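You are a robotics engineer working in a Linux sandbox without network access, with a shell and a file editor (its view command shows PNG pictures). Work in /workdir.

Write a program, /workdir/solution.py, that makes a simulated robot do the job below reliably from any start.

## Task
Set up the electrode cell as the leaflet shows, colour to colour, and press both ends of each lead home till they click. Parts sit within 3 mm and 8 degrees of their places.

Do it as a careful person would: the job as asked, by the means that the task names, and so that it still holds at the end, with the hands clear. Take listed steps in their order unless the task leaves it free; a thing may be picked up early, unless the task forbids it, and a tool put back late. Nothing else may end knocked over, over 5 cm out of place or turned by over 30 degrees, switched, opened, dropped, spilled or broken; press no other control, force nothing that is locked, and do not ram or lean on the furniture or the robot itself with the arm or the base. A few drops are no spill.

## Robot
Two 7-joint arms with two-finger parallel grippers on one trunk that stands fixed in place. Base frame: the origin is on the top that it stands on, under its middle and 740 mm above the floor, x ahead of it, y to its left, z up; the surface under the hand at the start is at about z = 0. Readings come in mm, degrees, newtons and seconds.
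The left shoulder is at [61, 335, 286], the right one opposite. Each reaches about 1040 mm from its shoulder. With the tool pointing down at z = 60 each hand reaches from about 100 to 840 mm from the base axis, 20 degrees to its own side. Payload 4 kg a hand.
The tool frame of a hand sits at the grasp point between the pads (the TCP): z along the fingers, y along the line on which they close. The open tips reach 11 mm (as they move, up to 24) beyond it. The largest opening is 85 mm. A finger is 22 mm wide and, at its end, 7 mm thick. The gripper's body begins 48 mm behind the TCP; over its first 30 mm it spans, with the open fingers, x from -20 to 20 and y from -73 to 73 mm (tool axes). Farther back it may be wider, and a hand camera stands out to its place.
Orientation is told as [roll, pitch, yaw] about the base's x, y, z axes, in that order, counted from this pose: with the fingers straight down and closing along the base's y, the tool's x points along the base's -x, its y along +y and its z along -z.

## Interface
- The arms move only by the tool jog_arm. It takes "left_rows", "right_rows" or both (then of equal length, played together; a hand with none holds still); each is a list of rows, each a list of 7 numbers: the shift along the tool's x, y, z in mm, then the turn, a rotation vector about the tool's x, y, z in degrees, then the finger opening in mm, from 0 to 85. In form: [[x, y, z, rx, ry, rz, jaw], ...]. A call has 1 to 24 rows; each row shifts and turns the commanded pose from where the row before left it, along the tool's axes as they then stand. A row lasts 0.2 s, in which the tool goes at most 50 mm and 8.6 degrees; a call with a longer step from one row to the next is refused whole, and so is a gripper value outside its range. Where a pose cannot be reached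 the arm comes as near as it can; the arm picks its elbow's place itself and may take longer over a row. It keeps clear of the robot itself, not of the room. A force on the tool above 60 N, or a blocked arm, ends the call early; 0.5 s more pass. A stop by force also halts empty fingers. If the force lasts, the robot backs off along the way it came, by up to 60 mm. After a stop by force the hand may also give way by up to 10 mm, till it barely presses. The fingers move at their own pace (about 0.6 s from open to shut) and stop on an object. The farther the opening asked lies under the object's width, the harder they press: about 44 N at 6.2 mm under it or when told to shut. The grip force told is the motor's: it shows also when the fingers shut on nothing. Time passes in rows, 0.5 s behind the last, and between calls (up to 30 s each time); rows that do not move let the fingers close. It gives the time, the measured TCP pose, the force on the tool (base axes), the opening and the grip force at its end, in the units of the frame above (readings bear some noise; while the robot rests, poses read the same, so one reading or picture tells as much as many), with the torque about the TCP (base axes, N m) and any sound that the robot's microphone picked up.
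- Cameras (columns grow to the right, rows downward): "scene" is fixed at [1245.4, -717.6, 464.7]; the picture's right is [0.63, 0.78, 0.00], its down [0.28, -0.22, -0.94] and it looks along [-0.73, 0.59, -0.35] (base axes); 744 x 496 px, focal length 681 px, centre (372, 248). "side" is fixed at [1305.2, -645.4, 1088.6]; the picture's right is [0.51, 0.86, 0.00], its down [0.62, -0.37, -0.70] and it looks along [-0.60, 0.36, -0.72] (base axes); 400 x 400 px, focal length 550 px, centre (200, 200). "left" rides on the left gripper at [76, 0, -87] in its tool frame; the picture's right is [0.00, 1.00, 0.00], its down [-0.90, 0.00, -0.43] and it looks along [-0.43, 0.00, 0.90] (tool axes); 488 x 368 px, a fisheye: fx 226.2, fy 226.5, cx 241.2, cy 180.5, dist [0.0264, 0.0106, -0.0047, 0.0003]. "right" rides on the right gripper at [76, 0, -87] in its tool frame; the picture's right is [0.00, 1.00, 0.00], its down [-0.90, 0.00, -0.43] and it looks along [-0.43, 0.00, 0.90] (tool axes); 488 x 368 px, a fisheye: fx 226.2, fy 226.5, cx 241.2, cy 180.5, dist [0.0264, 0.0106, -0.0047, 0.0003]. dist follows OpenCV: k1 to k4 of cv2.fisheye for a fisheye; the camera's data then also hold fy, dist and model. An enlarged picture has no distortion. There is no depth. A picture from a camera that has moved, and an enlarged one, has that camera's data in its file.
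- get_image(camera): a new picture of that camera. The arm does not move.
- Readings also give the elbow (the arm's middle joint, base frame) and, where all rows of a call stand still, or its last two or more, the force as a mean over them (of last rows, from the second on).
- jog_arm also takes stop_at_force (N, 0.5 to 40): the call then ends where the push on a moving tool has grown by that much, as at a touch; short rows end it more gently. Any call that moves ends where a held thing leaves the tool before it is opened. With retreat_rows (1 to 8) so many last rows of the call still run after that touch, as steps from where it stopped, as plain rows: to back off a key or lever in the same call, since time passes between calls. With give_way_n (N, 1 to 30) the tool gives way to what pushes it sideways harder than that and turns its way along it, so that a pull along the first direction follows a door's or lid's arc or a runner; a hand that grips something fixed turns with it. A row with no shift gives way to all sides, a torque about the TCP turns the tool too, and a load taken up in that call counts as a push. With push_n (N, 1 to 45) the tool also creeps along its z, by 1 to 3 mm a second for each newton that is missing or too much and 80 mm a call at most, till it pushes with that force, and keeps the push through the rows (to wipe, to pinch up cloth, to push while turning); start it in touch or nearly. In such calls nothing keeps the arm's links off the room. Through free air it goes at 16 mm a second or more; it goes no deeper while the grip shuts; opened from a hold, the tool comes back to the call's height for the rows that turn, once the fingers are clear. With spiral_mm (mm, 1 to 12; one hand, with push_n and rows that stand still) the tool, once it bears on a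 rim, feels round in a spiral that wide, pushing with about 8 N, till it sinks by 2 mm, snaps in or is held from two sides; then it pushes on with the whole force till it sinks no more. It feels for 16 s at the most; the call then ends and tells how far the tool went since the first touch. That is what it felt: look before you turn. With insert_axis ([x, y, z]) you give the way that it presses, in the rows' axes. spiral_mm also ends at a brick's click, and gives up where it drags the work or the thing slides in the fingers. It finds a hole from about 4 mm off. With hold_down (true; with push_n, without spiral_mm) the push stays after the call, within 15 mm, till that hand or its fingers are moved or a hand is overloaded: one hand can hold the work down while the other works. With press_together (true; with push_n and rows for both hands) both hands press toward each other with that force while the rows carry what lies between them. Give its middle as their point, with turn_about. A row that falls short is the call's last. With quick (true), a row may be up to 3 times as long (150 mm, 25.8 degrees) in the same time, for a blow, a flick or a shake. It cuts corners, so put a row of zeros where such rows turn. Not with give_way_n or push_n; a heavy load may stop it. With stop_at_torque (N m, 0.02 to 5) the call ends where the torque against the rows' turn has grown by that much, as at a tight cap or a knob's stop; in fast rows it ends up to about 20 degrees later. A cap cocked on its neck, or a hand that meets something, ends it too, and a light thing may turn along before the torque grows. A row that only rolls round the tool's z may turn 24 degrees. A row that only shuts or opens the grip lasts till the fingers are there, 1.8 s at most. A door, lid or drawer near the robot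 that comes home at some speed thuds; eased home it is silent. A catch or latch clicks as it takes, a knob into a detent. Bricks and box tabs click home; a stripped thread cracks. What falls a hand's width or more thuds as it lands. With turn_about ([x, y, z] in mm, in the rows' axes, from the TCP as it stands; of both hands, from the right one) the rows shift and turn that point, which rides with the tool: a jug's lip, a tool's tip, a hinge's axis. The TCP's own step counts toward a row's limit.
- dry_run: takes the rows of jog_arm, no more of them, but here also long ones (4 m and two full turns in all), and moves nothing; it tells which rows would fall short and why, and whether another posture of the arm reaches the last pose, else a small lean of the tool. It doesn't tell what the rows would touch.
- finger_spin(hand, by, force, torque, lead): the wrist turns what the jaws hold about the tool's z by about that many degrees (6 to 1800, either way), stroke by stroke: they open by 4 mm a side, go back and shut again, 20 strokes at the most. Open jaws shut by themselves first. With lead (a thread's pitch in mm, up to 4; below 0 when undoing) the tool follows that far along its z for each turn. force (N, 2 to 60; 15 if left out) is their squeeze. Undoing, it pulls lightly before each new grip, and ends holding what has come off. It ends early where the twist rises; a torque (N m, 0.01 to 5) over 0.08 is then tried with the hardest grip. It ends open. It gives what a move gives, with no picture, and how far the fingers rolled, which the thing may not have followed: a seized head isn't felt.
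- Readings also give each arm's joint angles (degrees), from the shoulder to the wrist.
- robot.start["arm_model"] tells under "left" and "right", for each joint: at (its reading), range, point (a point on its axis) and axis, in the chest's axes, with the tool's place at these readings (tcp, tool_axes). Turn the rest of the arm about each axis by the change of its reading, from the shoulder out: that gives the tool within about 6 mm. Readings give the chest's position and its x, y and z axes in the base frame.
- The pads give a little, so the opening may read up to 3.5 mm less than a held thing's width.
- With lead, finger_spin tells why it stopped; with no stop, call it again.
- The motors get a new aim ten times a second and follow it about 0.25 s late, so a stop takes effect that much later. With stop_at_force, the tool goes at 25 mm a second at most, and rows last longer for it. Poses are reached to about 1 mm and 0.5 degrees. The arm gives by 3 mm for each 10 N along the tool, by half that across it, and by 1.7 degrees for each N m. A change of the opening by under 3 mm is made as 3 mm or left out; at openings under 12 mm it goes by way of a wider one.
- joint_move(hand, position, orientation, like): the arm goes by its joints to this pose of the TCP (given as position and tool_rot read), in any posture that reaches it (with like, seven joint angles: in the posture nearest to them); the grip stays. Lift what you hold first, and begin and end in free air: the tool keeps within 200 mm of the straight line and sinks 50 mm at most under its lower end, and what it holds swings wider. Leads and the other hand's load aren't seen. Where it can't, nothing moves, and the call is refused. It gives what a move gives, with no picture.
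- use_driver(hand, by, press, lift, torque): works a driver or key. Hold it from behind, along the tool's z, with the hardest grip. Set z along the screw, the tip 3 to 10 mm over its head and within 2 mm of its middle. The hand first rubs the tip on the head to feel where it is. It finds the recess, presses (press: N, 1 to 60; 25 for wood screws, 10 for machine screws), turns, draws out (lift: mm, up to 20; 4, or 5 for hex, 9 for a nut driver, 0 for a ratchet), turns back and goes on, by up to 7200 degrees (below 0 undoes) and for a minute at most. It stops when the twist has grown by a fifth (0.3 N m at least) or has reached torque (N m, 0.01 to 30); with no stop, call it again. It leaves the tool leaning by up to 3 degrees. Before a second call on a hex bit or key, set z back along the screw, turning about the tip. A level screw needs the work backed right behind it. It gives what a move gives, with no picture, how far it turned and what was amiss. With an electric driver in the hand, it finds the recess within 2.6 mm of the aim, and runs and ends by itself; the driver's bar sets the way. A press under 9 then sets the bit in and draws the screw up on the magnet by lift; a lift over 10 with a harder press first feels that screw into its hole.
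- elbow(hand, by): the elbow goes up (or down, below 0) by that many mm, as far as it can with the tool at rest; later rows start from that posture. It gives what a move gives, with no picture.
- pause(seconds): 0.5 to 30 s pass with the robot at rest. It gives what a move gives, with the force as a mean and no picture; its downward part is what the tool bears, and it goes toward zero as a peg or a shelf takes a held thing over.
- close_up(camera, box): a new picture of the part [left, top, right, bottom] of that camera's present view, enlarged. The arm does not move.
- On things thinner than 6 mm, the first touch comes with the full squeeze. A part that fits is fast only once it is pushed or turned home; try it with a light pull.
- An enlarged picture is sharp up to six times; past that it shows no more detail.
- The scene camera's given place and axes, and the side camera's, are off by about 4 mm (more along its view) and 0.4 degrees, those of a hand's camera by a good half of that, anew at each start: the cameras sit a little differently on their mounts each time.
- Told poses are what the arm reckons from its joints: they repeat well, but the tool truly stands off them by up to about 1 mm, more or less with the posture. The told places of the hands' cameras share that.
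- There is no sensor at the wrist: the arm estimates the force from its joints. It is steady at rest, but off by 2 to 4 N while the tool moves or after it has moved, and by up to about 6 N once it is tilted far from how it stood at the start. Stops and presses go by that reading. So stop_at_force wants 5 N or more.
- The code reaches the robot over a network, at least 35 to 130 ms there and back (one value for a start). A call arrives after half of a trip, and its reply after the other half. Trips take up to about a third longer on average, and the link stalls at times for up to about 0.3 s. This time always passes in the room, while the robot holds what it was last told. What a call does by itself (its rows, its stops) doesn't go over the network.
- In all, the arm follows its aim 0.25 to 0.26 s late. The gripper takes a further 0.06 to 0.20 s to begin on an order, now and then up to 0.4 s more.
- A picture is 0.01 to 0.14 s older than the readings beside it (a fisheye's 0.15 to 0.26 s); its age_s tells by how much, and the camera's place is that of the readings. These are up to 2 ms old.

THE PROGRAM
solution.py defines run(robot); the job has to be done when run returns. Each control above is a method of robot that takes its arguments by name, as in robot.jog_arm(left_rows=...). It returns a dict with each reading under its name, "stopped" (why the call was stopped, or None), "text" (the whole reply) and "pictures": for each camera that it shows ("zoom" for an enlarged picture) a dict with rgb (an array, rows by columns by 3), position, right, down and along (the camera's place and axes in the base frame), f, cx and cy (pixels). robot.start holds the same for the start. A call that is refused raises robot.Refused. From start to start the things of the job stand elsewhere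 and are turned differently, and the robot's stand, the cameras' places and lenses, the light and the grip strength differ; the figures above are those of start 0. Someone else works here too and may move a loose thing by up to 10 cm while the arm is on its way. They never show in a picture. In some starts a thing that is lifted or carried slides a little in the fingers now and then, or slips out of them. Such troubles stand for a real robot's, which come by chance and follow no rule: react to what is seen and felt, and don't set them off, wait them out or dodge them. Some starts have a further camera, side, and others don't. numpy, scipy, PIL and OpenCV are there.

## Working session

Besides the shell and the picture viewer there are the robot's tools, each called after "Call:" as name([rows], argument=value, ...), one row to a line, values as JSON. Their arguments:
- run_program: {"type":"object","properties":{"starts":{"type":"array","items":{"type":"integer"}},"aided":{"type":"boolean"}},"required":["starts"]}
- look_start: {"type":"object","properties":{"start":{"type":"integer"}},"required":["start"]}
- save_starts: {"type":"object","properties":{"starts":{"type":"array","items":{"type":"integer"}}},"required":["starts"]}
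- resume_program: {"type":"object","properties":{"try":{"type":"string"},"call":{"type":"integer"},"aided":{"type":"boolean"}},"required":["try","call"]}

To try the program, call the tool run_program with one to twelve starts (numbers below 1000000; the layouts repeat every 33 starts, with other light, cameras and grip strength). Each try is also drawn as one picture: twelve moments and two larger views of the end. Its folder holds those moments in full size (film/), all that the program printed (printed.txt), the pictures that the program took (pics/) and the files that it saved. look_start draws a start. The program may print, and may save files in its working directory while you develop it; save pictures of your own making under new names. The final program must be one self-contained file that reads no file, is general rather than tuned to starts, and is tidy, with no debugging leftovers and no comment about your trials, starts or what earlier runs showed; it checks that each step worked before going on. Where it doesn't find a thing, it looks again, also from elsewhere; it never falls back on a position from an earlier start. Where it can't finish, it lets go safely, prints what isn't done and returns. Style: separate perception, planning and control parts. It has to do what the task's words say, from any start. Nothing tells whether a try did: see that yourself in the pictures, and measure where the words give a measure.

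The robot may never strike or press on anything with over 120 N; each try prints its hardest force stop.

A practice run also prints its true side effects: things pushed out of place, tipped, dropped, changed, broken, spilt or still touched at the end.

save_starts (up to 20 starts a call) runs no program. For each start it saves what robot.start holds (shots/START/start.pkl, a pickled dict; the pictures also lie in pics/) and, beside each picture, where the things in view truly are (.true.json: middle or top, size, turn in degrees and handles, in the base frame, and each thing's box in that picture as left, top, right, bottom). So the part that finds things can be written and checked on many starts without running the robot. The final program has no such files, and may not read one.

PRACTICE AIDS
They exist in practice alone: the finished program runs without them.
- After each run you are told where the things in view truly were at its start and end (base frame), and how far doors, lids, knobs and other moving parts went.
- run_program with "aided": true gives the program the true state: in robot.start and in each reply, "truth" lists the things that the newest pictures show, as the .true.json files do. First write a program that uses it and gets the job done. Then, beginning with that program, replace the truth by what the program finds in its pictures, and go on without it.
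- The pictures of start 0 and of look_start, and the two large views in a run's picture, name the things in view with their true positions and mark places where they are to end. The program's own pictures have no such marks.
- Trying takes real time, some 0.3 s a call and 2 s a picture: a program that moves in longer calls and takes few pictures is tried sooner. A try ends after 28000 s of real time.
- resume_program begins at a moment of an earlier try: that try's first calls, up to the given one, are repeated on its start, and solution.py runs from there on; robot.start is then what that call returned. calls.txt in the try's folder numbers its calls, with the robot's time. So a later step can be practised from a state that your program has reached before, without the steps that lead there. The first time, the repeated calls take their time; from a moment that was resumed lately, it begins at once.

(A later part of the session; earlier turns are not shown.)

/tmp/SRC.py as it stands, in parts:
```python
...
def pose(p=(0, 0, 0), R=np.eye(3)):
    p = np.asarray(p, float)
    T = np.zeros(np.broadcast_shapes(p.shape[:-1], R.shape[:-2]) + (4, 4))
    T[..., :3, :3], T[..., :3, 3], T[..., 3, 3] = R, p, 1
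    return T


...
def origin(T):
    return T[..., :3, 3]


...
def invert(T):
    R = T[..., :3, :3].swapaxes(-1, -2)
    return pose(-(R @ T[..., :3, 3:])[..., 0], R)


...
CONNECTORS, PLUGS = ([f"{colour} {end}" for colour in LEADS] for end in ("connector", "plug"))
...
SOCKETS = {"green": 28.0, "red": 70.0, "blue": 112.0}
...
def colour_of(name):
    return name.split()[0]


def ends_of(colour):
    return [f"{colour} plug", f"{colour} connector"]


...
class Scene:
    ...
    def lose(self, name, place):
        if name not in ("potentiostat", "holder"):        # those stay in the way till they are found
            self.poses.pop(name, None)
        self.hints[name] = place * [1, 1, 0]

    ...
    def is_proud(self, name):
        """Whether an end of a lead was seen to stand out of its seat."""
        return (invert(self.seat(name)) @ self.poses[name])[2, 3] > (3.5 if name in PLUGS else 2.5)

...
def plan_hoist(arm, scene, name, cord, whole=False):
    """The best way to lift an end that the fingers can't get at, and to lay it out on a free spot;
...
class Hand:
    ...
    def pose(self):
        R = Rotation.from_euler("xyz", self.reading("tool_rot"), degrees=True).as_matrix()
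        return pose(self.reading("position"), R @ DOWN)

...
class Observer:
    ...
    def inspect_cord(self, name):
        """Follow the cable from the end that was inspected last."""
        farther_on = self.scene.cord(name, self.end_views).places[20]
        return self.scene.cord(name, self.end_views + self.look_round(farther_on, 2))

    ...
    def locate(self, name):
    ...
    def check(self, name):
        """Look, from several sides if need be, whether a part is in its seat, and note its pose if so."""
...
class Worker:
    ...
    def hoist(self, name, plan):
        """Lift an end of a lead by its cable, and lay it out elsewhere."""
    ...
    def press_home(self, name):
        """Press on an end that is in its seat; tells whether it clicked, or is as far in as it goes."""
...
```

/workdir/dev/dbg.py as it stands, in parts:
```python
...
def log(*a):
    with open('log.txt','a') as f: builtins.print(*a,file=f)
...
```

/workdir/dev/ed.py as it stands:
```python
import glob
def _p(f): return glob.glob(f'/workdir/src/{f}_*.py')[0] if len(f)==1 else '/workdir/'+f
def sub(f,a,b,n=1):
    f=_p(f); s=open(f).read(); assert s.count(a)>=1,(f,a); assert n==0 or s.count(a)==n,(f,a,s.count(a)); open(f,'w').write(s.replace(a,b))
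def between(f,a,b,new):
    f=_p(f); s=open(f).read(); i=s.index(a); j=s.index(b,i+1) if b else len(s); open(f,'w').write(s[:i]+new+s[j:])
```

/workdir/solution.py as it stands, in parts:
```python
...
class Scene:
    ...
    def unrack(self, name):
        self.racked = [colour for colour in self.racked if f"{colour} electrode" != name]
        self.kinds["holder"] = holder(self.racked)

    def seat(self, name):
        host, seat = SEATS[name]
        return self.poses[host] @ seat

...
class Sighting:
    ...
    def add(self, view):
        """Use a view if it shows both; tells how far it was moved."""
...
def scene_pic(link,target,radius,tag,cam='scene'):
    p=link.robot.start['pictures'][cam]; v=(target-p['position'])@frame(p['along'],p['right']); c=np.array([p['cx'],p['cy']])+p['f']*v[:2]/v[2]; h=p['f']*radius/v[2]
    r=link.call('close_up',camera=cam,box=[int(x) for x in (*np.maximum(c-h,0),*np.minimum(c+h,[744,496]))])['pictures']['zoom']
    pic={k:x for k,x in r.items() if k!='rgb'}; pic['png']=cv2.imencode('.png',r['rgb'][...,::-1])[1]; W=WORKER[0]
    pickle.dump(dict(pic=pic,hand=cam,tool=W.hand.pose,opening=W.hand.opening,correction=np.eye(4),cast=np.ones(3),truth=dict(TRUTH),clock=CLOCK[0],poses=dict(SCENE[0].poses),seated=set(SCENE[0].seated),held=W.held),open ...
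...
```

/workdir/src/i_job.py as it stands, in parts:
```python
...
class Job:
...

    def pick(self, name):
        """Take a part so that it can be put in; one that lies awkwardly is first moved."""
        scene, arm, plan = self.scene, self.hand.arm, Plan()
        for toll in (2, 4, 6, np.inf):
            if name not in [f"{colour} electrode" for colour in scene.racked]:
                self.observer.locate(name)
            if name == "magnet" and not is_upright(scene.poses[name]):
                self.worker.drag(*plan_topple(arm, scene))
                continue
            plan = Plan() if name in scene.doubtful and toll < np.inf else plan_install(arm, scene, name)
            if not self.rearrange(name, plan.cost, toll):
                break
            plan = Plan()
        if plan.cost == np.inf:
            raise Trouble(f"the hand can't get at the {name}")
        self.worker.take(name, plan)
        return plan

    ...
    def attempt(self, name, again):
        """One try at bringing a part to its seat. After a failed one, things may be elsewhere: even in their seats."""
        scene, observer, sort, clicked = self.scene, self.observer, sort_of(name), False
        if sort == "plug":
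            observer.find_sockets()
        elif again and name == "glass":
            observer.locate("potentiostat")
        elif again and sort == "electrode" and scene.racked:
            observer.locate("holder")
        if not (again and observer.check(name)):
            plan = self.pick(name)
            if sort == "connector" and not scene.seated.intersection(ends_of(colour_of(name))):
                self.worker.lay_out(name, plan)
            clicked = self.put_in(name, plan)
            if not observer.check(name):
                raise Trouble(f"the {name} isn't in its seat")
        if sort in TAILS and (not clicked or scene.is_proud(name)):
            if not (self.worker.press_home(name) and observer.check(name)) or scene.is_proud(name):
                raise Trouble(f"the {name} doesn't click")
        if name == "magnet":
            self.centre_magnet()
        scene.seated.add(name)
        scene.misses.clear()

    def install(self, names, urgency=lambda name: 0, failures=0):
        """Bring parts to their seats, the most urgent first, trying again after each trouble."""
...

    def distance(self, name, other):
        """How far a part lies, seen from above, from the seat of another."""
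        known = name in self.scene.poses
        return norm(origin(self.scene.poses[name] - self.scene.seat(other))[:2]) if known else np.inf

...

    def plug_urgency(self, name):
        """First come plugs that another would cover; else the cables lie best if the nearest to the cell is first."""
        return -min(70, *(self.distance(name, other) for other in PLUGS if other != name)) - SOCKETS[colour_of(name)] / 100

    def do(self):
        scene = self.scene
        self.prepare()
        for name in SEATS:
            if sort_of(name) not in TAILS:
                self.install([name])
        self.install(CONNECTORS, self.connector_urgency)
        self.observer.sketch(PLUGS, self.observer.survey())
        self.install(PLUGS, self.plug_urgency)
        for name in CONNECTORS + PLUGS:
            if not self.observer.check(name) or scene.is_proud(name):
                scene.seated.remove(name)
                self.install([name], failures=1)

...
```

```bash
cd /workdir; cat src/g_observer.py
```

```text
FINE = (3.0, 2.2, 1.6, 1.2, 1.0)        # how far from an outline its edge is sought, in each round of a close fit
IN_PADS = (1.5, 0.5, 0.7, 0.4, 2, 1)    # how far a part may be from where it was gripped


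class Sighting:
    """Pictures of a held end of a lead and its seat, each moved so that it shows the seat where that is believed to be."""

    def __init__(self, scene, name, part, fingers):
        sort, host = sort_of(name), SEATS[name][0]
        self.host_model = [RINGS[colour_of(name)]] if sort == "plug" else KINDS[host].model
        self.host_pose, self.target = scene.poses[host], carry(scene.seat(name), (HANDLING[sort].mouth + 14) * Z)
        self.marks = carry(part, KINDS[name].model[0][0]), carry(self.host_pose, self.host_model[0][0])
        self.screen, self.body = fingers + scene.solids(scene.seated - {host}), placed(part, KINDS[name].solids)
        self.views = []

    def add(self, view):
        """Use a view if it shows both; tells how far it was moved."""
        view.screen = self.screen + self.body
        found, share = fit(self.host_model, [view], self.host_pose, (3, 3, 3, 0.01, 0.01, 0.01), (7.0, 5.0, 4.0, *FINE), count=80)
        view.screen = self.screen
        if share < 0.4 or view.shows(self.marks[0]).mean() < 0.3:
            return np.zeros(3)
        view.move(origin(self.host_pose - found))
        self.views.append(view)
        return origin(self.host_pose - found)

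    def likeness(self, ways):
        """How nearly the least like of the views runs along each of these ways."""
        return np.min([abs(ways @ unit(view.eye - self.target)) for view in self.views] or [np.zeros(len(ways))], 0)

    def is_crossed(self):
        return bool(self.views) and self.likeness(unit([view.eye - self.target for view in self.views])).min() < 0.8

    def dislike(self, ways):
        """How little a further view from each of these ways would add."""
        eyes = self.target + 270 * ways[:, None]
        return 6 * self.likeness(ways) ** 2 + 8 * sum(Obstacles(self.screen).hides(m + 0 * eyes, eyes).mean(1) for m in self.marks)


class Observer:
    """Takes a hand's camera where it is needed, and keeps the scene up to date."""

    TILES = ((520, 140), (180, 140), (860, 140), (700, -110))       # ahead, and toward the open side

    def __init__(self, hand, scene):
        self.hand, self.scene, self.scene_camera = hand, scene, SceneCamera(hand.link)
        self.end_views = []

    def stand_over(self, target, distance, steepness, **wishes):
        hand, world = self.hand, self.scene.obstacles()
        for scale in (1.0, 1.35, 1.8):
            for tool, posture in plan_view(hand.arm, world, hand.joints, target, distance * scale, steepness, **wishes):
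                if hand.travel(world, [tool], posture, self.scene.cruise()):
                    return
        raise Trouble("there is no place to look from")

    def look(self, target, radius, distance=200.0, steepness=(75, 90, 60, 45), **wishes):
        self.stand_over(target, distance, steepness, **wishes)
        return self.hand.picture(target, radius)

    def survey(self, steepness=(90, 75, 60)):
        """Pictures of the whole table."""
        views = []
        for x, y in self.TILES:
            target = np.array([x, y * self.scene.open_side, 0.0])
            self.stand_over(target, 520, steepness, spare=340)
            if not self.scene.poses and not views:
                self.hand.cast = self.hand.link.colour_cast(self.hand.name)
            views.append(self.hand.picture(target, 290))
        return views

    def calibrate(self):
        """Learn the camera's true place by rolling the hand over the ring."""
        hand, world, series = self.hand, self.scene.obstacles(), []
        ring = self.scene.poses["potentiostat"] @ pose(RING + 11 * Z)
        hand.grip(30)
        for height in (250, 95):
            tools = pose(origin(ring) + height * Z, DOWN @ turn(Z, np.arange(0, 360, 15)))
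            postures, cost = hand.arm.best_postures(tools[:, None], world)
            cost += 3 * abs(postures[:, 6])
            for i in cheapest(cost)[:3]:
                if hand.travel(world, [tools[i]], postures[i]):
                    series.append([sighting for roll in (-110, 0, 110) for sighting in self.spot_ring(ring, tools[i] @ spin(Z, roll))])
                    break
        if max(map(len, series), default=0) < 2:
            raise Trouble("the ring doesn't show from above")
        hand.correction = calibrate(series, ring[2, 3])

    def spot_ring(self, ring, tool):
        """The hand's pose and the place at which its camera sees the top of the ring from there, if it does."""
        model = [(corners - RING - 11 * Z, look) for corners, look in KINDS["potentiostat"].model[:2]]
        self.hand.go(tool)
        views, spread, steps = [self.hand.picture(origin(ring), 55)], (5, 5, 5, 0.3, 0.3, 0.01), np.arange(-14, 15, 7)
        T, share = fit(model, views, best_fit(model, views, ring @ pose(block(steps, steps, [0])), spread, 7)[0], spread, FINE)
        return [(self.hand.pose, origin(T))] if share > 0.45 else []

    def align_scene_camera(self):
        """Move the scene camera so that it sees the potentiostat where the hand's camera does."""
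        camera, T = self.scene_camera, self.scene.poses["potentiostat"]
        view = camera.picture(carry(T, [70, -30, 60]), 110)
        guesses = T @ pose(block([-8, 0, 8], [0], [-8, 0, 8]))
        found, share = best_fit(FRONT, [view], guesses, (6, 6, 6, 0.01, 0.01, 0.01), 10)
        if share > 0.25:
            camera.correction = pose(origin(T - found)) @ camera.correction

    def sketch(self, names, views, area=TABLE):
        """Note roughly where these things are."""
        for name in names:
            self.scene.poses.pop(name, None)
        for name in names:
            for T in self.candidates(name, views, area)[:1]:
                self.scene.note(name, T)

    def candidates(self, name, views, area=TABLE):
        """Where the views may show a thing, best first, but not where another is known to be."""
        rivals = [middle(other, T) for other, T in self.scene.poses.items()
                  if other != name and name != "holder"
                  and (other in self.scene.seated or "electrode" in other or other in ("potentiostat", "lid"))]
        found = [T for T, share in self.scene.search(name, views, area)
                 if share > 0.6 * KINDS[name].enough and all(norm(middle(name, T) - rival) > 14 for rival in rivals)]
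        plugs = [self.scene.poses[other] for other in PLUGS if other in self.scene.poses and name in CONNECTORS]
        return sorted(found, key=lambda T: any(gap(T, other)[0] < 18 for other in plugs))     # a plug passes for a connector

    def inspect(self, name, T, sides=1):
        """Look closely where a thing may be, from so many sides if it doesn't show. If it is there,
        measure its pose from two sides and note it."""
        kind, seen = self.scene.kinds[name], []
        distance, spare = max(200.0, 2.6 * kind.size), min(kind.size + 5, 60)
        for _ in range(sides + 1):
            target = middle(name, T)
            views = [self.look(target, kind.size + 25, distance, avoid=seen, spare=spare)]
            found, share = max([fit(kind.model, views, T, self.freedom(name, T), (5.0, 4.0, *FINE)),
                                *self.scene.search(name, views, around(target, kind.size + 30), 3)], key=lambda one: one[1])
            if share > 0.8 * kind.enough:
                T = found
                if norm(middle(name, T) - target) < 20:
                    break
            else:
                seen.append(views[0].eye - target)
                if len(seen) == sides:
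                    return False
        views.append(self.look(middle(name, T), kind.size + 20, distance, (65, 80, 50), avoid=[views[0].eye - target], spare=spare))
        T = fit(kind.model, views, T, self.freedom(name, T), (5.0, 4.0, *FINE))[0]
        share = np.mean([fit(kind.model, [view], T, (1, 1, 0.3, 0.2, 0.2, 0.5), FINE[1:])[1] for view in views])
        if share > kind.enough:
            self.scene.note(name, T)
        return share > kind.enough

    def look_round(self, place, count):
        """Wide views of a place from so many sides, as far as the hand gets there."""
        views, bulky = [], self.scene.solids(["potentiostat", "holder", "leaflet", "glass", "lid"])
        for steepness in ((75, 90, 60, 45), (60, 75, 45), (60, 75, 45))[-count:]:
            with suppress(Trouble):
                views.append(self.look(place, 110, 250, steepness, avoid=[view.eye - place for view in views], spare=30))
                views[-1].screen = bulky + placed(self.hand.pose, [FINGERS])
        return views

    def inspect_end(self, name, place):
        """Look round a place and note the cables there; and the end of a lead, if it is there."""
        scene = self.scene
        for _ in range(2):
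            self.end_views = self.look_round(place, 3)
            if len(self.end_views) < 2:
                return False
            scene.cables = {colour: coloured_places(colour, self.end_views) for colour in LEADS}
            if name not in scene.find_ends(colour_of(name), self.end_views):
                return False
            place, aimed_at = origin(scene.poses[name]), place
            if norm(place - aimed_at) < 45:
                break
        return True

    def inspect_cord(self, name):
        """Follow the cable from the end that was inspected last."""
        farther_on = self.scene.cord(name, self.end_views).places[20]
        return self.scene.cord(name, self.end_views + self.look_round(farther_on, 2))

    @staticmethod
    def freedom(name, T):
        """How far a rough pose may be off: what stands keeps its height and stays upright."""
        return (3, 3, 3, 8, 8, 8) if abs(T[2, 2]) < 0.99 else (3, 3, 0.7, 0.2, 0.2, 4)

    def clues(self, name):
        """Where a thing may be, and from how many sides to look there: where it was last seen, then
        round there, then all over the table."""
        scene = self.scene
        if name in scene.poses:
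            last = scene.poses[name]
            yield last, 1
            scene.lose(name, origin(last))
        if name in scene.hints:
            place = scene.hints.pop(name)
            nearby = self.look(place, 190, 380, (90, 75, 60), spare=150)
            yield from zip(self.candidates(name, [nearby], around(place, 220)), (2, 1, 1))
            if sort_of(name) in TAILS:
                yield pose(place), 1
        for steepness in ((90, 75, 60), (60, 75, 45)):
            yield from zip(self.candidates(name, self.survey(steepness)), (3, 2, 1, 1))

    def locate(self, name):
        tried = []
        for T, sides in self.clues(name):
            with suppress(Trouble):
                if sort_of(name) not in TAILS:
                    if self.inspect(name, T, sides):
                        return
                elif sum(norm(origin(T) - place) < 30 for place in tried) < (1 if sides < 3 else 2):
                    tried.append(origin(T))
                    if self.inspect_end(name, origin(T)):
                        return
        raise Trouble(f"the {name} isn't found")

    def refine(self, name, target=None, radius=None):
        """Correct a thing's pose by a picture from where the hand is; tells whether it shows there."""
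        kind, T = self.scene.kinds[name], self.scene.poses[name]
        view = self.hand.picture(middle(name, T) if target is None else target, radius or kind.size + 10)
        spread = (1.5, 1.5, 0.3, 0.3, 0.3, 2)
        T, share = fit(kind.model, [view], T, spread, FINE)
        if share > 0.6 * kind.enough:
            self.scene.note(name, T)
        return share > 0.6 * kind.enough

    def find_sockets(self):
        """Correct the potentiostat's pose by a look at its front."""
        T, seen = self.scene.poses["potentiostat"], []
        target = carry(T, [SOCKETS["red"], -60, 48])
        for _ in range(3):
            view = self.look(target, 95, 250, (45, 60), avoid=seen, spare=60,
                             dislike=lambda ways: (angle(ways, Z - 1.5 * axis(T, 1)) / 25) ** 2)
            guesses = T @ pose(block([0], [-5, 5, 15], [0]))
            found, share = best_fit(FRONT, [view], guesses, (5, 5, 0.3, 0.05, 0.05, 3), 8)
            if share > 0.35:
                return self.scene.note("potentiostat", found)
            seen.append(view.eye - target)
        self.locate("potentiostat")

    def look_into_glass(self):
        """Note where the glass in the ring is, and the magnet in it; tells which of them are there."""
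        scene, seat = self.scene, self.scene.seat("glass")
        view = self.look(origin(seat), 48, 200, (90, 80), spare=80)
        glass, share = fit(GLASS_FLOOR, [view], seat, (1, 1, 1, 0.1, 0.1, 0.01), FINE)
        if share < 0.3 or gap(glass, seat)[0] > 4:
            return []
        scene.note("glass", pose(origin(glass) * [1, 1, 0] + seat[2, 3] * Z, seat[:3, :3]))
        places = scene.seat("magnet") @ pose(block([-10, 0, 10], [-10, 0, 10], [0]))
        flat, on_rim = (rest.attitude for rest in KINDS["magnet"].rests)
        on_rim = (places[:, None] @ spin(Z, np.arange(0, 180, 45)) @ on_rim).reshape(-1, 4, 4)
        magnet, share = max((best_fit(MAGNET_IN_GLASS, [view], guesses, (5, 5, 0.1, 0.01, 0.01, 20), 7)
                             for guesses in (places @ flat, on_rim)), key=lambda found: found[1])
        if share < 0.42:
            return ["glass"]
        scene.note("magnet", magnet)
        return ["glass", "magnet"]

    def side_views(self, target):
        """A picture of a place on the cell from the side, moved so that it shows the lid where that is; none if it doesn't show."""
        view, lid = self.scene_camera.picture(target - 30 * Z, 65), self.scene.poses["lid"]
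        found, share = fit(KINDS["lid"].model, [view], lid, (3, 3, 3, 0.01, 0.01, 0.01), (5.0, 4.0, *FINE))
        view.move(origin(lid - found))
        return [view] if share > 0.25 else []

    def check(self, name):
        """Look, from several sides if need be, whether a part is in its seat, and note its pose if so."""
        if name in ("glass", "magnet"):
            return name in self.look_into_glass()
        kind, seat, sort, seen = KINDS[name], self.scene.seat(name), sort_of(name), []
        if sort == "connector" and name in self.scene.poses and is_upright(self.scene.poses[name]):
            seat = pose(origin(seat), frame(axis(seat, 2), axis(self.scene.poses[name], 0)))
        target, model = middle(name, seat), kind.model[:2] if sort == "plug" else kind.model
        spread, leeway = ((3, 3, 2, 3, 3, 0.01), 8) if sort == "connector" else ((1.5, 1.5, 1.5, 2, 2, 2), 3.5)
        guesses = seat @ pose(block([0], [0], {"plug": [0, 4, 8], "connector": [0, 6, 12, 18]}.get(sort, [0])))     # an end may stand proud
        for _ in range(3):
            view = self.look(target, kind.size + 15, 200, (60, 75, 45), avoid=seen, spare=min(kind.size, 40))
            views = [view, *self.side_views(target)] if sort == "connector" else [view]
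            T, share = max((fit(model, views, guess, spread, (5.0, 4.0, *FINE), seat[:3, :3]) for guess in guesses),
                           key=lambda found: found[1])
            if share > 0.75 * kind.enough and gap(T, guesses)[0].min() < leeway and gap(T, seat)[1] < 8:
                self.scene.note(name, T)
                return True
            seen.append(view.eye - target)
        return False

    def in_hand(self, name, held):
        """How a part lies in the tool frame, as it is seen between the fingers."""
        kind, tool = KINDS[name], self.hand.pose
        view = self.hand.picture(middle(name, tool @ held), kind.size + 15)
        if sort_of(name) == "electrode":
            self.refine("lid", origin(self.scene.seat(name)) - 14 * Z, 45)
        return invert(tool) @ fit(kind.model, [view], tool @ held, IN_PADS, FINE, tool[:3, :3])[0]

    def sight(self, name, held, helper):
        """How the end of a lead lies in the tool frame, going by where pictures from several sides show it against
        its seat. The cable may have swung it in the fingers."""
        hand, model, tool, seen = self.hand, KINDS[name].model, self.hand.pose, []
        part = tool @ held
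        sighting = Sighting(self.scene, name, part, placed(tool, finger_solids(hand.opening)))
        own_view, views = hand.picture(sighting.target, 45), sighting.views
        moved = sighting.add(own_view)
        sighting.add(self.scene_camera.picture(sighting.target, 45))
        while name in CONNECTORS and not sighting.is_crossed() and len(seen) < 3:
            view = helper.look(sighting.target, avoid=seen, dislike=sighting.dislike)
            if view is None:
                break
            seen.append(view.eye - sighting.target)
            sighting.add(view)
        if not sighting.is_crossed() and own_view not in views:
            views.append(own_view)
        if not sighting.is_crossed():
            return invert(tool) @ fit(model, views, shifted(part, moved), IN_PADS, FINE, tool[:3, :3])[0]
        near, share = fit(model, views, part, (2.5, 2, 2.5, 1, 6, 1), (4.0, *FINE), tool[:3, :3])
        x, z, swing = grid([-4, 4], [-4, 4], [-36, -18, 0, 18, 36])
        pads = tool @ pose((tip_reach(hand.opening) - 5) * Z)
        guesses = pads @ pose(np.c_[x, 0 * x, z], turn(Y, swing)) @ invert(pads) @ part
        swung, swung_share = best_fit(model, views, guesses, (3, 2, 3, 1, 10, 1), 4, tool[:3, :3])
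        return invert(tool) @ (swung if swung_share > 1.4 * share + 0.08 else near)
```

```bash
cd /workdir; cat > /tmp/e2.py <<'EOF'
exec(open('/workdir/dev/ed.py').read())
sub('i', '''    def pick(self, name):
''', '''    def shake_out(self, colour):
        """Lift a lead whole, by its cable near the plug, and lay it out afresh."""
        scene, observer, (plug_name, connector_name) = self.scene, self.observer, ends_of(colour)
        observer.locate(plug_name)
        plan = plan_hoist(self.hand.arm, scene, plug_name, observer.inspect_cord(plug_name), True)
        if plan.cost < np.inf:
            self.worker.hoist(connector_name, plan)
            scene.lose(plug_name, origin(plan.release))

    def unwedge(self):
        """A connector that lies on a fold of its cable springs away at a touch, unless its lead is held."""
        for _ in range(4):
            for name in CONNECTORS:
                with suppress(Trouble):
                    self.observer.locate(name)
            if not self.scene.wedged:
                return
            with suppress(Trouble):
                self.shake_out(colour_of(min(self.scene.wedged)))

    def pick(self, name):
''')
sub('i', '''            if not (self.worker.press_home(name) and observer.check(name)) or scene.is_proud(name):
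''', '''            if not (self.worker.press_home(name) and observer.check(name)):
''')
between('i', '    def distance(self, name, other):', '    def do(self):', '''    def plug_urgency(self, name):
        """First come plugs that lie where the other cables will hang; else these lie best if the nearest to the cell is first."""
        x, y, _ = origin(invert(self.scene.poses["potentiostat"]) @ self.scene.poses.get(name, pose()))
        return 1000 + y if x > -150 and y > -160 and name in self.scene.poses else -SOCKETS[colour_of(name)]

''')
sub('i', '''        self.install(CONNECTORS, self.connector_urgency)
''', '''        self.unwedge()
        self.install(CONNECTORS)
''')
EOF
python3 /tmp/e2.py; sed -n '/def plug_urgency/,$p' src/i_job.py; cat dev/res.py; cat dev/dbg.py
```

```text
    def plug_urgency(self, name):
        """First come plugs that lie where the other cables will hang; else these lie best if the nearest to the cell is first."""
        x, y, _ = origin(invert(self.scene.poses["potentiostat"]) @ self.scene.poses.get(name, pose()))
        return 1000 + y if x > -150 and y > -160 and name in self.scene.poses else -SOCKETS[colour_of(name)]

    def do(self):
        scene = self.scene
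        self.prepare()
        for name in SEATS:
            if sort_of(name) not in TAILS:
                self.install([name])
        self.unwedge()
        self.install(CONNECTORS)
        self.observer.sketch(PLUGS, self.observer.survey())
        self.install(PLUGS, self.plug_urgency)
        for name in CONNECTORS + PLUGS:
            if not self.observer.check(name) or scene.is_proud(name):
                scene.seated.remove(name)
                self.install([name], failures=1)

    def withdraw(self):
        """Take both hands well clear."""
        with suppress(Trouble):
            self.observer.stand_over(np.array([350, 200 * self.scene.open_side, 0.0]), 520, (90, 75, 60), spare=340)


def run(robot):
    job = Job(robot)
    try:
        job.do()
    except Trouble as trouble:
        print(f"Given up, as {trouble}. Not done:", ", ".join(name for name in SEATS if name not in job.scene.seated))
    job.withdraw()
# res.py RUN_START DUMPNUMBER script.py : solution.py that goes on from the state of that dump; script defines go(job)
import sys,glob,pickle,base64,numpy as np,subprocess
r,n,script=sys.argv[1:4]; run=glob.glob('/workdir/runs/*'+r.replace('_','_start'))[0]; st=int(r.split('_')[1])
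d=pickle.load(open(glob.glob(f'{run}/v/v{int(n):04d}_*.pkl')[0],'rb')); d.pop('pic')
try: s=pickle.load(open(f'{run}/v/start.pk','rb'))
except FileNotFoundError:
    s=pickle.load(open(f'/workdir/shots/{st}/start.pkl','rb'))
s={k:s[k] for k in('arm_model','chest position','chest axes','pictures')}
for p in s['pictures'].values(): p['rgb']=p['rgb'].shape if hasattr(p['rgb'],'shape') else p['rgb']
blob=base64.b64encode(pickle.dumps((d,s,int(n)),4)).decode()
body=''.join(open(f).read() for f in sorted(glob.glob('/workdir/src/*.py'))+['/workdir/dev/dbg.py',script])
open('/workdir/solution.py','w').write(body+f'''
import base64
class Fake:
    def __init__(s,robot,start): s.robot,s.start=robot,start
    def __getattr__(s,k): return getattr(s.robot,k)
def _run(robot):
    d,s,n=pickle.loads(base64.b64decode("{blob}"))
    for p in s['pictures'].values(): p['rgb']=np.zeros(p['rgb'],np.uint8)
    job=Job(Fake(robot,{{**robot.start,**robot.pause(seconds=0.5),**s}})); COUNT[0]=n+2
    job.hand.correction,job.hand.cast=d['correction'],d['cast']; S=job.scene
    S.poses.update(d['poses']); S.seated=set(d['seated'])
    for name in S.seated: S.unrack(name)
    for k,v in d.get('scene',{{}}).items(): setattr(S,k,v)
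    if d.get('far') is not None: job.observer.scene_camera.correction=d['far']
    S.other_arm=job.helper.hand.solids()
    go(job)
''')


# ---- dev harness ----
import pickle, builtins, time, os, functools, traceback
np.set_printoptions(precision=1,suppress=True,linewidth=200)
def log(*a):
    with open('log.txt','a') as f: builtins.print(*a,file=f)
T0=time.time(); LIMIT=[1600,75]
TAG=['']; COUNT=[0]; TRUTH={}; CLOCK=[0]
_call=Link.call
def call(self,control,**kw):
    if COUNT[0]>LIMIT[0] or time.time()-T0>LIMIT[1]*60: raise RuntimeError('dev limit')
    try: r=_call(self,control,**kw)
    except Trouble as e:
        log('> REFUSED',e)
        if control!='joint_move': raise RuntimeError(str(e))
        raise
    COUNT[0]+=1; CLOCK[0]=r.get('clock',CLOCK[0])
    for t in r.get('truth',[]) or []: TRUTH[t['name']]=dict(t,n=COUNT[0])
    extra=[x[:150] for x in r['text'].split('\n') if x and not x.startswith(('left_','right_','chest','clock','right joints','left joints'))] if control not in('get_image','close_up') else []
    h=kw.get('hand') or ('left' if 'left_rows' in kw else 'right')
    if control in('jog_arm','joint_move'):
        opts={k:(np.round(v,2).tolist() if k=='insert_axis' else v) for k,v in kw.items() if k not in('left_rows','right_rows','hand','position','orientation','like')}
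        log(f"  #{COUNT[0]} t{r['clock']} {control[:5]} {h[0]}{len(kw.get(h+'_rows',[]))}",r[h+'_position'],np.round(r[h+'_tool_rot']).astype(int).tolist(),'F',r[h+'_force'],'o',r[h+'_opening'],opts or '',extra or '')
    return r
Link.call=call
_view=Hand.view
def view(self,picture):
    v=_view(self,picture)
    n=f"v{COUNT[0]:04d}_{TAG[0].replace(' ','-')}"
    os.makedirs('v',exist_ok=True)
    pic={k:x for k,x in picture.items() if k!='rgb'}; pic['png']=cv2.imencode('.png',picture['rgb'][...,::-1],[cv2.IMWRITE_PNG_COMPRESSION,1])[1]
    pickle.dump(dict(pic=pic,hand=self.name,tool=self.pose,opening=self.opening,correction=self.correction,cast=self.cast,truth=dict(TRUTH),clock=CLOCK[0],
        far=WORKER[0].observer.scene_camera.correction if WORKER else None,poses=dict(SCENE[0].poses) if SCENE else {},seated=set(SCENE[0].seated) if SCENE else set(),held=getattr(WORKER[0],'held',None) if WORKER else None),open('v/'+n+'.pkl','wb'))
    return v
Hand.view=view
SCENE=[]; WORKER=[]
_ji=Job.__init__
def ji(self,robot):
    os.makedirs('v',exist_ok=True); s={k:robot.start[k] for k in('arm_model','chest position','chest axes')}
    s['pictures']={k:{**p,'rgb':p['rgb'].shape} for k,p in robot.start['pictures'].items()}; pickle.dump(s,open('v/start.pk','wb'))
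    _ji(self,robot); SCENE.append(self.scene); WORKER.append(self.worker)
    pickle.dump(s,open('v/start.pk','wb'))
    for t in robot.start.get('truth',[]): TRUTH[t['name']]=dict(t,n=0)
Job.__init__=ji
def scene_pic(link,target,radius,tag,cam='scene'):
    p=link.robot.start['pictures'][cam]; v=(target-p['position'])@frame(p['along'],p['right']); c=np.array([p['cx'],p['cy']])+p['f']*v[:2]/v[2]; h=p['f']*radius/v[2]
    r=link.call('close_up',camera=cam,box=[int(x) for x in (*np.maximum(c-h,0),*np.minimum(c+h,[744,496]))])['pictures']['zoom']
    pic={k:x for k,x in r.items() if k!='rgb'}; pic['png']=cv2.imencode('.png',r['rgb'][...,::-1])[1]; W=WORKER[0]
    pickle.dump(dict(pic=pic,hand=cam,tool=W.hand.pose,opening=W.hand.opening,correction=np.eye(4),cast=np.ones(3),truth=dict(TRUTH),clock=CLOCK[0],poses=dict(SCENE[0].poses),seated=set(SCENE[0].seated),held=W.held),open(f'v/v{COUNT[0]:04d}_{tag}.pkl','wb'))
TN={'holder':'electrode holder','glass':'glass cell','magnet':'stirring magnet','lid':'cell lid','yellow electrode':'yellow gas tube'}
def tr(name):
    t=TRUTH.get(TN.get(name,name))
    return f"true#{t['n']} {np.array(t['centre']).astype(int).tolist()} y{t['yaw']:.0f} t{t['tilt']}" if t else ''
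def fmt(x):
    if isinstance(x,np.ndarray) and x.shape!=(4,4): return str(x) if x.shape==(3,) else ''
    if isinstance(x,Cord): return 'z'+str(x.places[::4,2].round().astype(int).tolist())+' e'+str(np.minimum(x.errors[::4],9).round().astype(int).tolist())
    if isinstance(x,Hoist): return f'Hoist({x.cost:.1f}'+(')' if x.tool is None else f' at {origin(x.tool)} hang {x.hang:.0f} to {origin(x.touchdown)})')
    if isinstance(x,Plan): return f"Plan({x.cost:.1f})" if x.grasp is None else f"Plan({x.cost:.1f} tilt {np.degrees(np.arctan2(x.grasp[2,0],-x.grasp[2,2])):.0f} G{origin(x.grasp)} to {fmt(x.goal)})"
    if isinstance(x,np.ndarray) and x.shape==(4,4): return f"{origin(x)}z{np.round(axis(x,2),2).tolist()}y{np.degrees(np.arctan2(x[1,0],x[0,0])):.1f}"
    if isinstance(x,(float,np.floating)): return f"{x:.2f}"
    if isinstance(x,list): return f'[{len(x)}]'
    if isinstance(x,tuple): return ' '.join(map(fmt,x))
    return str(x)[:60]
DEPTH=[0]
def trace(owner,fn,tag=True,pose_=True,pre=False):
    f=getattr(owner,fn) if owner else globals()[fn]
    def g(*a,**k):
        name=next((x for x in a if isinstance(x,str)),''); old=TAG[0]; P=SCENE[0].poses if SCENE else {}; was=P.get(name)
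        if tag: TAG[0]=f"{fn}-{name}"
        if pre: log('>'+' '*DEPTH[0]+f"#{COUNT[0]} {fn} {name} ...")
        DEPTH[0]+=1; t=time.process_time()
        try: r=f(*a,**k)
        except Trouble as e:
            log('>'+' '*(DEPTH[0]-1)+f"#{COUNT[0]} {fn} {name} TROUBLE {e}",tr(name)); raise
        finally: DEPTH[0]-=1; TAG[0]=old
        now=P.get(name); t=time.process_time()-t
        log('>'+' '*DEPTH[0]+f"#{COUNT[0]} {fn} {name}",'' if r is None else '= '+fmt(r),*([fmt(now),f"d{origin(now)-origin(was)}" if was is not None and now is not was else '',tr(name)] if pose_ and now is not None else []),f'cpu{t:.0f}' if t>3 else '')
        return r
    setattr(owner,fn,g) if owner else globals().__setitem__(fn,g)
for fn in('inspect','inspect_end','inspect_cord','sight','align_scene_camera','refine','in_hand','survey','calibrate','check','find_sockets'):
    if hasattr(Observer,fn): trace(Observer,fn)
for fn in('take','insert','let_go','put_down','drag','press_home','fetch','hoist','lay_out'):
    if hasattr(Worker,fn): trace(Worker,fn,pose_=fn=='let_go')
for fn in('attempt',):
    if hasattr(Job,fn): trace(Job,fn,pose_=False)
trace(Helper,'park',False,False); trace(Hand,'hold_down',False,False)
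for fn in('plan_install','plan_fetch','plan_hoist','plan_nudge','find_leaflet'):
    if fn in globals(): trace(None,fn,False,False)
_sk=Observer.sketch
def sk(self,names,*a,**k):
    _sk(self,names,*a,**k)
    for n in names: log('> sketch',n,fmt(self.scene.poses.get(n)),tr(n))
Observer.sketch=sk
_fit=fit
def fit(*a,**k):
    r=_fit(*a,**k)
    if traceback.extract_stack(limit=2)[0].name not in('best_fit','<genexpr>','<listcomp>','calibrate'): log(f'>      share {r[1]:.2f}')
    return r
_lu=Hand.line_up
def lu(self,goal,way,d):
    a=_lu(self,goal,way,d); e=origin(self.pose-goal); GOAL[0]=goal; return a
Hand.line_up=lu
GOAL=[None]; CURVE=[]
_pr=Hand.press
def pr(self,goal,way,idle,*a):
    g=self.go; cur=[]
    def note(): F=self.force-idle; cur.append(f"{origin(goal-self.pose)@way:.1f}:{-F@way:.0f}"+(f"/{norm(F-way*(F@way)):.0f}" if norm(F-way*(F@way))>4 else '')+('!' if 'heard' in self.link.reply['text'] else ''))
    def go(*a,**k): r=g(*a,**k); note(); return r
    note(); self.go=go; e=origin(self.pose-goal)
    try: r=_pr(self,goal,way,idle,*a)
    finally: del self.go
    log('>     press',e-way*(e@way),' '.join(cur[-9:])); return r
Hand.press=pr
_sp=SceneCamera.picture
def sp(self,target,radius):
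    c=self.link.close_up; got=[]; self.link.close_up=lambda *a:(got.append(c(*a)),got[0])[1]
    try: v=_sp(self,target,radius)
    finally: del self.link.close_up
    r=got[0]; pic={k:x for k,x in r.items() if k!='rgb'}; pic['png']=cv2.imencode('.png',r['rgb'][...,::-1],[cv2.IMWRITE_PNG_COMPRESSION,1])[1]; W=WORKER[0]; t=W.hand.pose
    pickle.dump(dict(pic=pic,hand='scene',tool=t,opening=W.hand.opening,correction=invert(t)@self.correction@t,cast=self.cast,truth=dict(TRUTH),clock=CLOCK[0],poses=dict(SCENE[0].poses),seated=set(SCENE[0].seated),held=W.held),open(f"v/v{COUNT[0]:04d}_far{TAG[0].replace(' ','-')}.pkl",'wb'))
    return v
SceneCamera.picture=sp
_si=Observer.sight
def si(self,name,held,helper):
    r=_si(self,name,held,helper); t=TRUTH.get(name); h=TRUTH.get(SEATS[name][0]); P=self.hand.pose@r
    s=f">   sight moved {origin(r-held)} {gap(r,held)[1]:.0f}deg"
    if t and h and name in CONNECTORS:
        e=origin(P-self.scene.seat(name))[:2]-(np.array(t['centre'])-3.5*heading(t['yaw'])-h['centre'])[:2]; s+=f" err {e} true tilt {t['tilt']} believed {angle(axis(P,2),Z):.0f}"
    log(s); return r
Observer.sight=si
_fe=Scene.find_ends
def fe(self,*a):
    r=_fe(self,*a); log('>      ends',r,self.doubtful or '',[len(x) for x in self.cables.values()]); return r
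Scene.find_ends=fe
_ph=plan_install
def plan_install(arm,scene,name,_f=_ph):
    if sort_of(name) in TAILS: pickle.dump(({k:v for k,v in scene.__dict__.items() if k!='kinds'},name),open(f'v/plan{COUNT[0]}.pk','wb'))
    return _f(arm,scene,name)
_sk2=Hand.seek
def sk2(self,way):
    a=self.pose; _sk2(self,way); log(f'>     seek from {origin(GOAL[0]-a)@way:.1f} to {origin(GOAL[0]-self.pose)@way:.1f}',origin(self.pose-a))
Hand.seek=sk2
_cal=calibrate
def calibrate(series,h):
    c=_cal(series,h); log('> calib',origin(c@CAMERA)-origin(CAMERA),np.round(rotvec(c[:3,:3]),2).tolist(),*[np.array([carry(t@c@invert(t),s) for t,s in S]).round(1).tolist() for S in series]); return c
_tv=Hand.travel
def tv(self,world,stations,posture,cruise=0.0):
    r=_tv(self,world,stations,posture,cruise)
    if not r:
        log('>     no route',self.name,origin(self.aim),origin(stations[0]))
        pickle.dump(dict(solids=world.solids,sp=self.spheres(),start=self.aim,q=self.joints,st=stations,po=posture,cruise=cruise,hand=self.name),open(f'v/route{COUNT[0]}.pk','wb'))
    return r
Hand.travel=tv
_run=run
def run(robot):
    try: _run(robot)
    except Exception as e: log('> EXC',repr(e),[f'{f.name}:{f.lineno}' for f in traceback.extract_tb(e.__traceback__)][-7:]); builtins.print('EXC',repr(e))
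    log('> end cpu',round(time.process_time()),'clock',CLOCK[0])
```

```bash
cd /workdir; cat src/f_hand.py; ls runs | tail -30
```

```text
# ======================================================================================
# Control
# ======================================================================================

class Link:
    """The robot, with its newest reply and readings, and a count of the clicks that it heard."""

    def __init__(self, robot):
        self.robot, self.reply, self.readings, self.clicks = robot, robot.start, dict(robot.start), 0

    def call(self, control, **arguments):
        try:
            self.reply = getattr(self.robot, control)(**arguments)
        except self.robot.Refused as refusal:
            raise Trouble(f"{control} was refused: {refusal}") from None
        self.readings.update(self.reply)
        self.clicks += bool(re.search(r"heard:.*(snap|click)", self.reply["text"]))
        return self.reply

    def colour_cast(self, camera):
        return colour_cast(self.call("get_image", camera=camera)["pictures"][camera]["rgb"])

    def close_up(self, camera, place, radius):
        """An enlarged picture of a ball round a place, which is given in the camera's frame."""
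        lens = self.robot.start["pictures"][camera]
        half, size = lens["f"] * np.arctan(radius / norm(place)), np.array(lens["rgb"].shape[1::-1])
        spot = np.clip(project(place, *optics(lens)), min(half, 60), size - min(half, 60))
        corners = np.r_[np.maximum(spot - half, 0), np.minimum(spot + half, size)]
        return self.call("close_up", camera=camera, box=[int(round(c)) for c in corners])["pictures"]["zoom"]


class SceneCamera:
    """The fixed camera, which sees from the side what a hand's camera sees from above."""

    def __init__(self, link):
        self.link, self.told = link, camera_pose(link.robot.start["pictures"]["scene"])
        self.correction, self.cast = np.eye(4), link.colour_cast("scene")

    def picture(self, target, radius):
        picture = self.link.close_up("scene", carry(invert(self.correction @ self.told), target), radius)
        return View(picture, self.correction, self.cast)


class Hand:
    """One arm with its gripper and camera."""

    def __init__(self, link, name):
        start = link.robot.start
        self.link, self.name = link, name
        self.arm = Arm(start["arm_model"][name], pose(start["chest position"], np.array(start["chest axes"]).T))
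        self.correction = np.eye(4)     # from the camera's told place to its true one
        self.cast = np.ones(3)
        self.aim = self.pose            # the commanded pose
        self.jaw = min(self.opening, 85.0)
        self.load = None                # spheres round what is held

    def reading(self, what):
        return self.link.readings[f"{self.name}_{what}"]

    @property
    def pose(self):
        R = Rotation.from_euler("xyz", self.reading("tool_rot"), degrees=True).as_matrix()
        return pose(self.reading("position"), R @ DOWN)

    @property
    def joints(self):
        return np.radians(self.reading("joint angles"))

    @property
    def opening(self):
        return self.reading("opening")

    @property
    def force(self):
        return np.array(self.reading("force"))

    def spheres(self):
        return hand_spheres(self.opening, self.load)

    def solids(self):
        """This arm as an obstacle for the other."""
        tool, points, _ = self.arm.forward(self.joints)
        limbs = [post(a - 50 * unit(b - a), b + 50 * unit(b - a), 60) for a, b in (points[[1, 3]], points[[3, 5]])]
        return limbs + placed(tool, [post(-360 * Z, -100 * Z, 60), box([-62, 106], [-28, 28], [-140, -75]),
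                                     box([-22, 22], [-76, 76], [-110, 25])])

    def jog(self, rows, **options):
        rows = [[float(v) for v in row] + [float(self.jaw)] for row in rows]
        return self.link.call("jog_arm", **{f"{self.name}_rows": rows}, **options)

    def follow(self, path, **options):
        """Go through these poses; tells whether the arm got to the last one."""
        for first in range(0, len(path), 24):
            poses = np.array([self.aim, *path[first:first + 24]])
            steps = invert(poses[:-1]) @ poses[1:]
            reply = self.jog(np.c_[origin(steps), rotvec(steps[:, :3, :3])], **options)
            if reply["stopped"] or "out of reach" in reply["text"]:
                self.aim = self.pose
                if "on the row's line" in reply["text"]:
                    line = np.concatenate([straight(a, b, 0.2) for a, b in zip(poses, poses[1:])])
                    nearest, way = line[norm(origin(line - self.pose)).argmin()], unit(origin(poses[-1] - poses[0]))
                    self.aim = shifted(nearest, way * (origin(self.pose - nearest) @ way))
                return False
            self.aim = poses[-1]
        return True

    def go(self, goal, step=45.0, **options):
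        return self.follow(straight(self.aim, goal, step), **options)

    def feel(self, goal, step=2.5, force=6.0):
        """Go slowly till the tool touches something; tells whether it got there untouched."""
        return self.go(goal, step, stop_at_force=force)

    def line_up(self, goal, way, distances):
        """Come along a line to these distances before a goal. The arm lags behind its aim, steadily
        while it keeps its way: gives the aim that takes the tool to the goal."""
        aim = goal
        for distance in distances:
            if not self.feel(shifted(aim, -distance * way), 5):
                raise Trouble("something is in the hand's way")
            aim = self.aim @ invert(self.pose) @ goal
        return aim

    def seek(self, way):
        """Feel round, pressing lightly, for the hole whose rim the load bears on."""
        self.jog(np.zeros((2, 6)), push_n=8, spiral_mm=4, insert_axis=(way @ self.pose[:3, :3]).tolist())
        self.aim = self.pose

    def press(self, goal, way, idle, limit, step=2.0):
        """Push on step by step till it clicks, or the force has grown from the idle one by the limit,
        or the tool is at the goal. Tells whether the limit was reached."""
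        clicks = self.link.clicks
        for _ in range(40):
            push = (idle - self.force) @ way
            if self.link.clicks > clicks or push > limit or origin(self.pose - goal) @ way > 0:
                break
            sideways = self.force - idle + way * push
            self.go(shifted(self.aim, step * way + unit(sideways) * np.clip(norm(sideways) / 8 - 0.4, 0, 0.8)))
        return push > limit

    def hold_down(self, force):
        self.jog(np.zeros((2, 6)), push_n=force, hold_down=True)
        self.aim = self.pose

    def ease(self, way):
        """Take back the part of the aim that only presses along this way."""
        self.go(shifted(self.aim, way * min(origin(self.pose - self.aim) @ way, 0)))

    def rest(self, seconds=0.5):
        self.link.call("pause", seconds=seconds)

    def grip(self, jaw):
        self.jaw = float(np.clip(jaw, 0, 85))
        self.jog([np.zeros(6)])

    def joint_move(self, goal, posture):
        angles = Rotation.from_matrix(goal[:3, :3] @ DOWN).as_euler("xyz", degrees=True)
        reply = self.link.call("joint_move", hand=self.name, position=origin(goal).tolist(),
                               orientation=angles.tolist(), like=np.degrees(posture).tolist())
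        arrived = not reply["stopped"] and max(gap(self.pose, goal)) < 6
        self.aim = goal if arrived else self.pose
        return arrived

    def travel(self, world, stations, posture, cruise=0.0):
        """Go clear of everything to the first of the stations; tells whether there was a way."""
        if max(gap(self.aim, self.pose)) > 2.5:
            self.aim = self.pose
        for _ in range(3):
            start = self.aim
            for legs in plan_route(self.arm, world, self.spheres(), start, self.joints, stations, posture, cruise):
                try:
                    if all(self.follow(T) if like is None else self.joint_move(T, like) for T, like in legs):
                        return True
                except Trouble:
                    pass
                if self.link.reply["stopped"]:
                    raise Trouble("the arm was stopped on its way")
                if gap(start, self.aim)[0] > 0:
                    break
            else:
                if not self.get_free(world):
                    break
        return False

    def get_free(self, world):
        """Leave a tight place, or a strained posture; tells whether the hand went anywhere."""
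        if world.room(self.aim, self.spheres()) < 12:
            return self.feel(shifted(self.aim, 60 * Z), 5, 10)
        escape = plan_escape(self.arm, world, self.spheres(), self.joints)
        with suppress(Trouble):
            return escape is not None and self.joint_move(*escape)
        return False

    def view(self, picture):
        return View(picture, self.pose @ self.correction @ invert(self.pose), self.cast)

    def picture(self, target, radius):
        """An enlarged picture of a ball round the target."""
        self.rest()
        return self.view(self.link.close_up(self.name, carry(invert(self.pose @ CAMERA), target), radius))
038_start16
039_start10
040_start10
041_start16
042_start10
042_start16
042_start34
042_start37
042_start38
042_start39
042_start40
042_start42
042_start44
042_start48
042_start50
042_start51
043_start38
044_start38
045_start20
045_start21
045_start22
045_start23
045_start24
045_start25
045_start26
045_start27
045_start28
045_start29
045_start30
045_start31
```

```bash
cd /workdir; python3 - <<'EOF'
s=open('dev/dbg.py').read()
s=s.replace("for fn in('attempt',):","for fn in('attempt','shake_out'):")
s=s.replace("log('>      ends',r,self.doubtful or '',","log('>      ends',r,self.doubtful or '',*(['WEDGED',self.wedged] if self.wedged else []),")
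open('dev/dbg.py','w').write(s)
EOF
ls runs/042_start38/v | awk -F_ '{print}' | sed -n '/v02[5-7]/p' | head -20; grep -n "^26[0-9]" runs/042_start38/calls.txt | cut -c1-100; cat dev/x12.py 2>/dev/null | head -30; ls dev
```

```text
v0254_in_hand-green-electrode.pkl
v0256_refine-lid.pkl
v0267_check-green-electrode.pkl
v0270_inspect_end-blue-connector.pkl
v0273_inspect_end-blue-connector.pkl
v0276_inspect_end-blue-connector.pkl
260:260 399.5 s jog_arm
261:261 400.3 s jog_arm
262:262 401.2 s jog_arm
263:263 402.5 s jog_arm
264:264 403.2 s jog_arm
265:265 404.7 s jog_arm
266:266 405.8 s pause
267:267 406.0 s close_up
268:268 407.7 s jog_arm
269:269 408.8 s pause
def go(job):
    S=job.scene
    scene_pic(job.hand.link,np.array([700,-150,0.]),400,'before')
    n='green plug'
    try:
        job.observer.locate(n)
        poses,onward=handy_poses(job.hand.arm,S,n)
        plan=plan_fetch(job.hand.arm,S,n,poses,onward)
        job.worker.take(n,plan)
        scene_pic(job.hand.link,np.array([700,-150,0.]),400,'held')
        job.worker.put_down(n, plan.goal @ invert(job.worker.held), plan.place_posture)
    finally: scene_pic(job.hand.link,np.array([700,-150,0.]),400,'after')
base.py
dbg.py
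e1.py
e10.py
e2.py
e3.py
e4.py
e5.py
e6.py
e7.py
e8.py
e9.py
ed.py
grid.py
hi.sh
kin.py
l.py
lib.py
lo.sh
mk.sh
ov.py
res.py
rt.py
s1.py
sheet.py
slips.py
sum.py
t1.py
t10.py
t11.py
t12.py
t13.py
t14.py
t15.py
t16.py
t17.py
t18.py
t19.py
t2.py
t20.py
t21.py
t22.py
t23.py
t24.py
t25.py
t26.py
t27.py
t28.py
t29.py
t3.py
t30.py
t31.py
t32.py
t33.py
t34.py
t35.py
t4.py
t5.py
t6.py
t7.py
t8.py
t9.py
tab.py
tn.py
tr.py
x1.py
x10.py
x11.py
x12.py
x13.py
x2.py
x3.py
x4.py
x5.py
x6.py
x7.py
x8.py
x9.py
```

```bash
cd /workdir; cat > dev/x14.py <<'EOF'
def go(job):
    S=job.scene; S.seated.add('green electrode'); S.unrack('green electrode'); S.poses['green electrode']=S.seat('green electrode')
    scene_pic(job.hand.link,np.array([600,-200,0.]),400,'before')
    try:
        job.unwedge()
    finally: scene_pic(job.hand.link,np.array([600,-200,0.]),400,'after')
EOF
python3 dev/res.py 042_38 267 dev/x14.py; wc solution.py
```

```text
  2656  16545 152197 solution.py
```

Call:
resume_program(try="042_start38", call=267, aided=true)

```text
start 38: the program ran to its end; ended at 855 s after 295 calls; force stops 0; side effects: green clip on the floor; green plug on the floor; picture: runs/046_start38/film.png
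truly, at the start (base frame, mm): glass cell middle [289.0, -285.0, 30.0], turned 67.0 degrees; stirring magnet middle [608.0, -212.0, 6.0], turned -109.0 degrees; cell lid middle [421.0, -255.0, 11.0], turned -99.0 degrees; green electrode middle [268.0, -156.0, 51.0], turned -19.0 degrees; red electrode middle [192.0, -130.0, 51.0], turned -19.0 degrees; blue electrode middle [306.0, -168.0, 51.0], turned -19.0 degrees; yellow gas tube middle [230.0, -143.0, 52.0], turned -19.0 degrees; green connector middle [734.0, -246.0, 7.0], turned 167.0 degrees; green plug middle [843.0, -203.0, 6.0], turned -91.0 degrees; red connector middle [655.0, -10.0, 8.0], turned -27.0 degrees; red plug middle [859.0, -147.0, 6.0], turned 96.0 degrees; blue connector middle [518.0, 28.0, 8.0], turned 86.0 degrees; blue plug middle [801.0, -18.0, 6.0], turned 96.0 degrees; leaflet middle [594.0, 219.0, 133.0], turned -1.0 degrees; potentiostat middle [530.0, -118.0, 56.0], turned 0.0 degrees; blue lead middle [682.0, -11.0, 4.0]
truly, at the end (base frame, mm): glass cell middle [455.0, -118.0, 65.0], turned 13.0 degrees; stirring magnet middle [454.0, -118.0, 45.0], turned -104.0 degrees; cell lid middle [455.0, -105.0, 98.0], turned -2.0 degrees; green electrode middle [440.0, -130.0, 106.0], turned -92.0 degrees; red electrode middle [467.0, -131.0, 106.0], turned -112.0 degrees; blue electrode middle [468.0, -104.0, 106.0], turned -52.0 degrees; yellow gas tube middle [441.0, -103.0, 107.0], turned -120.0 degrees; green connector middle [128.0, -1512.0, -729.0], turned 118.0 degrees; green plug middle [317.0, -1648.0, -734.0], turned -8.0 degrees; red connector middle [656.0, -13.0, 7.0], turned -39.0 degrees; red plug middle [852.0, -161.0, 6.0], turned 62.0 degrees; blue connector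 middle [518.0, 28.0, 8.0], turned 86.0 degrees; blue plug middle [801.0, -18.0, 6.0], turned 96.0 degrees; potentiostat middle [530.0, -118.0, 56.0], turned 0.0 degrees; blue lead middle [681.0, -11.0, 4.0]; leaflet middle [594.0, 219.0, 133.0], turned -1.0 degrees
```

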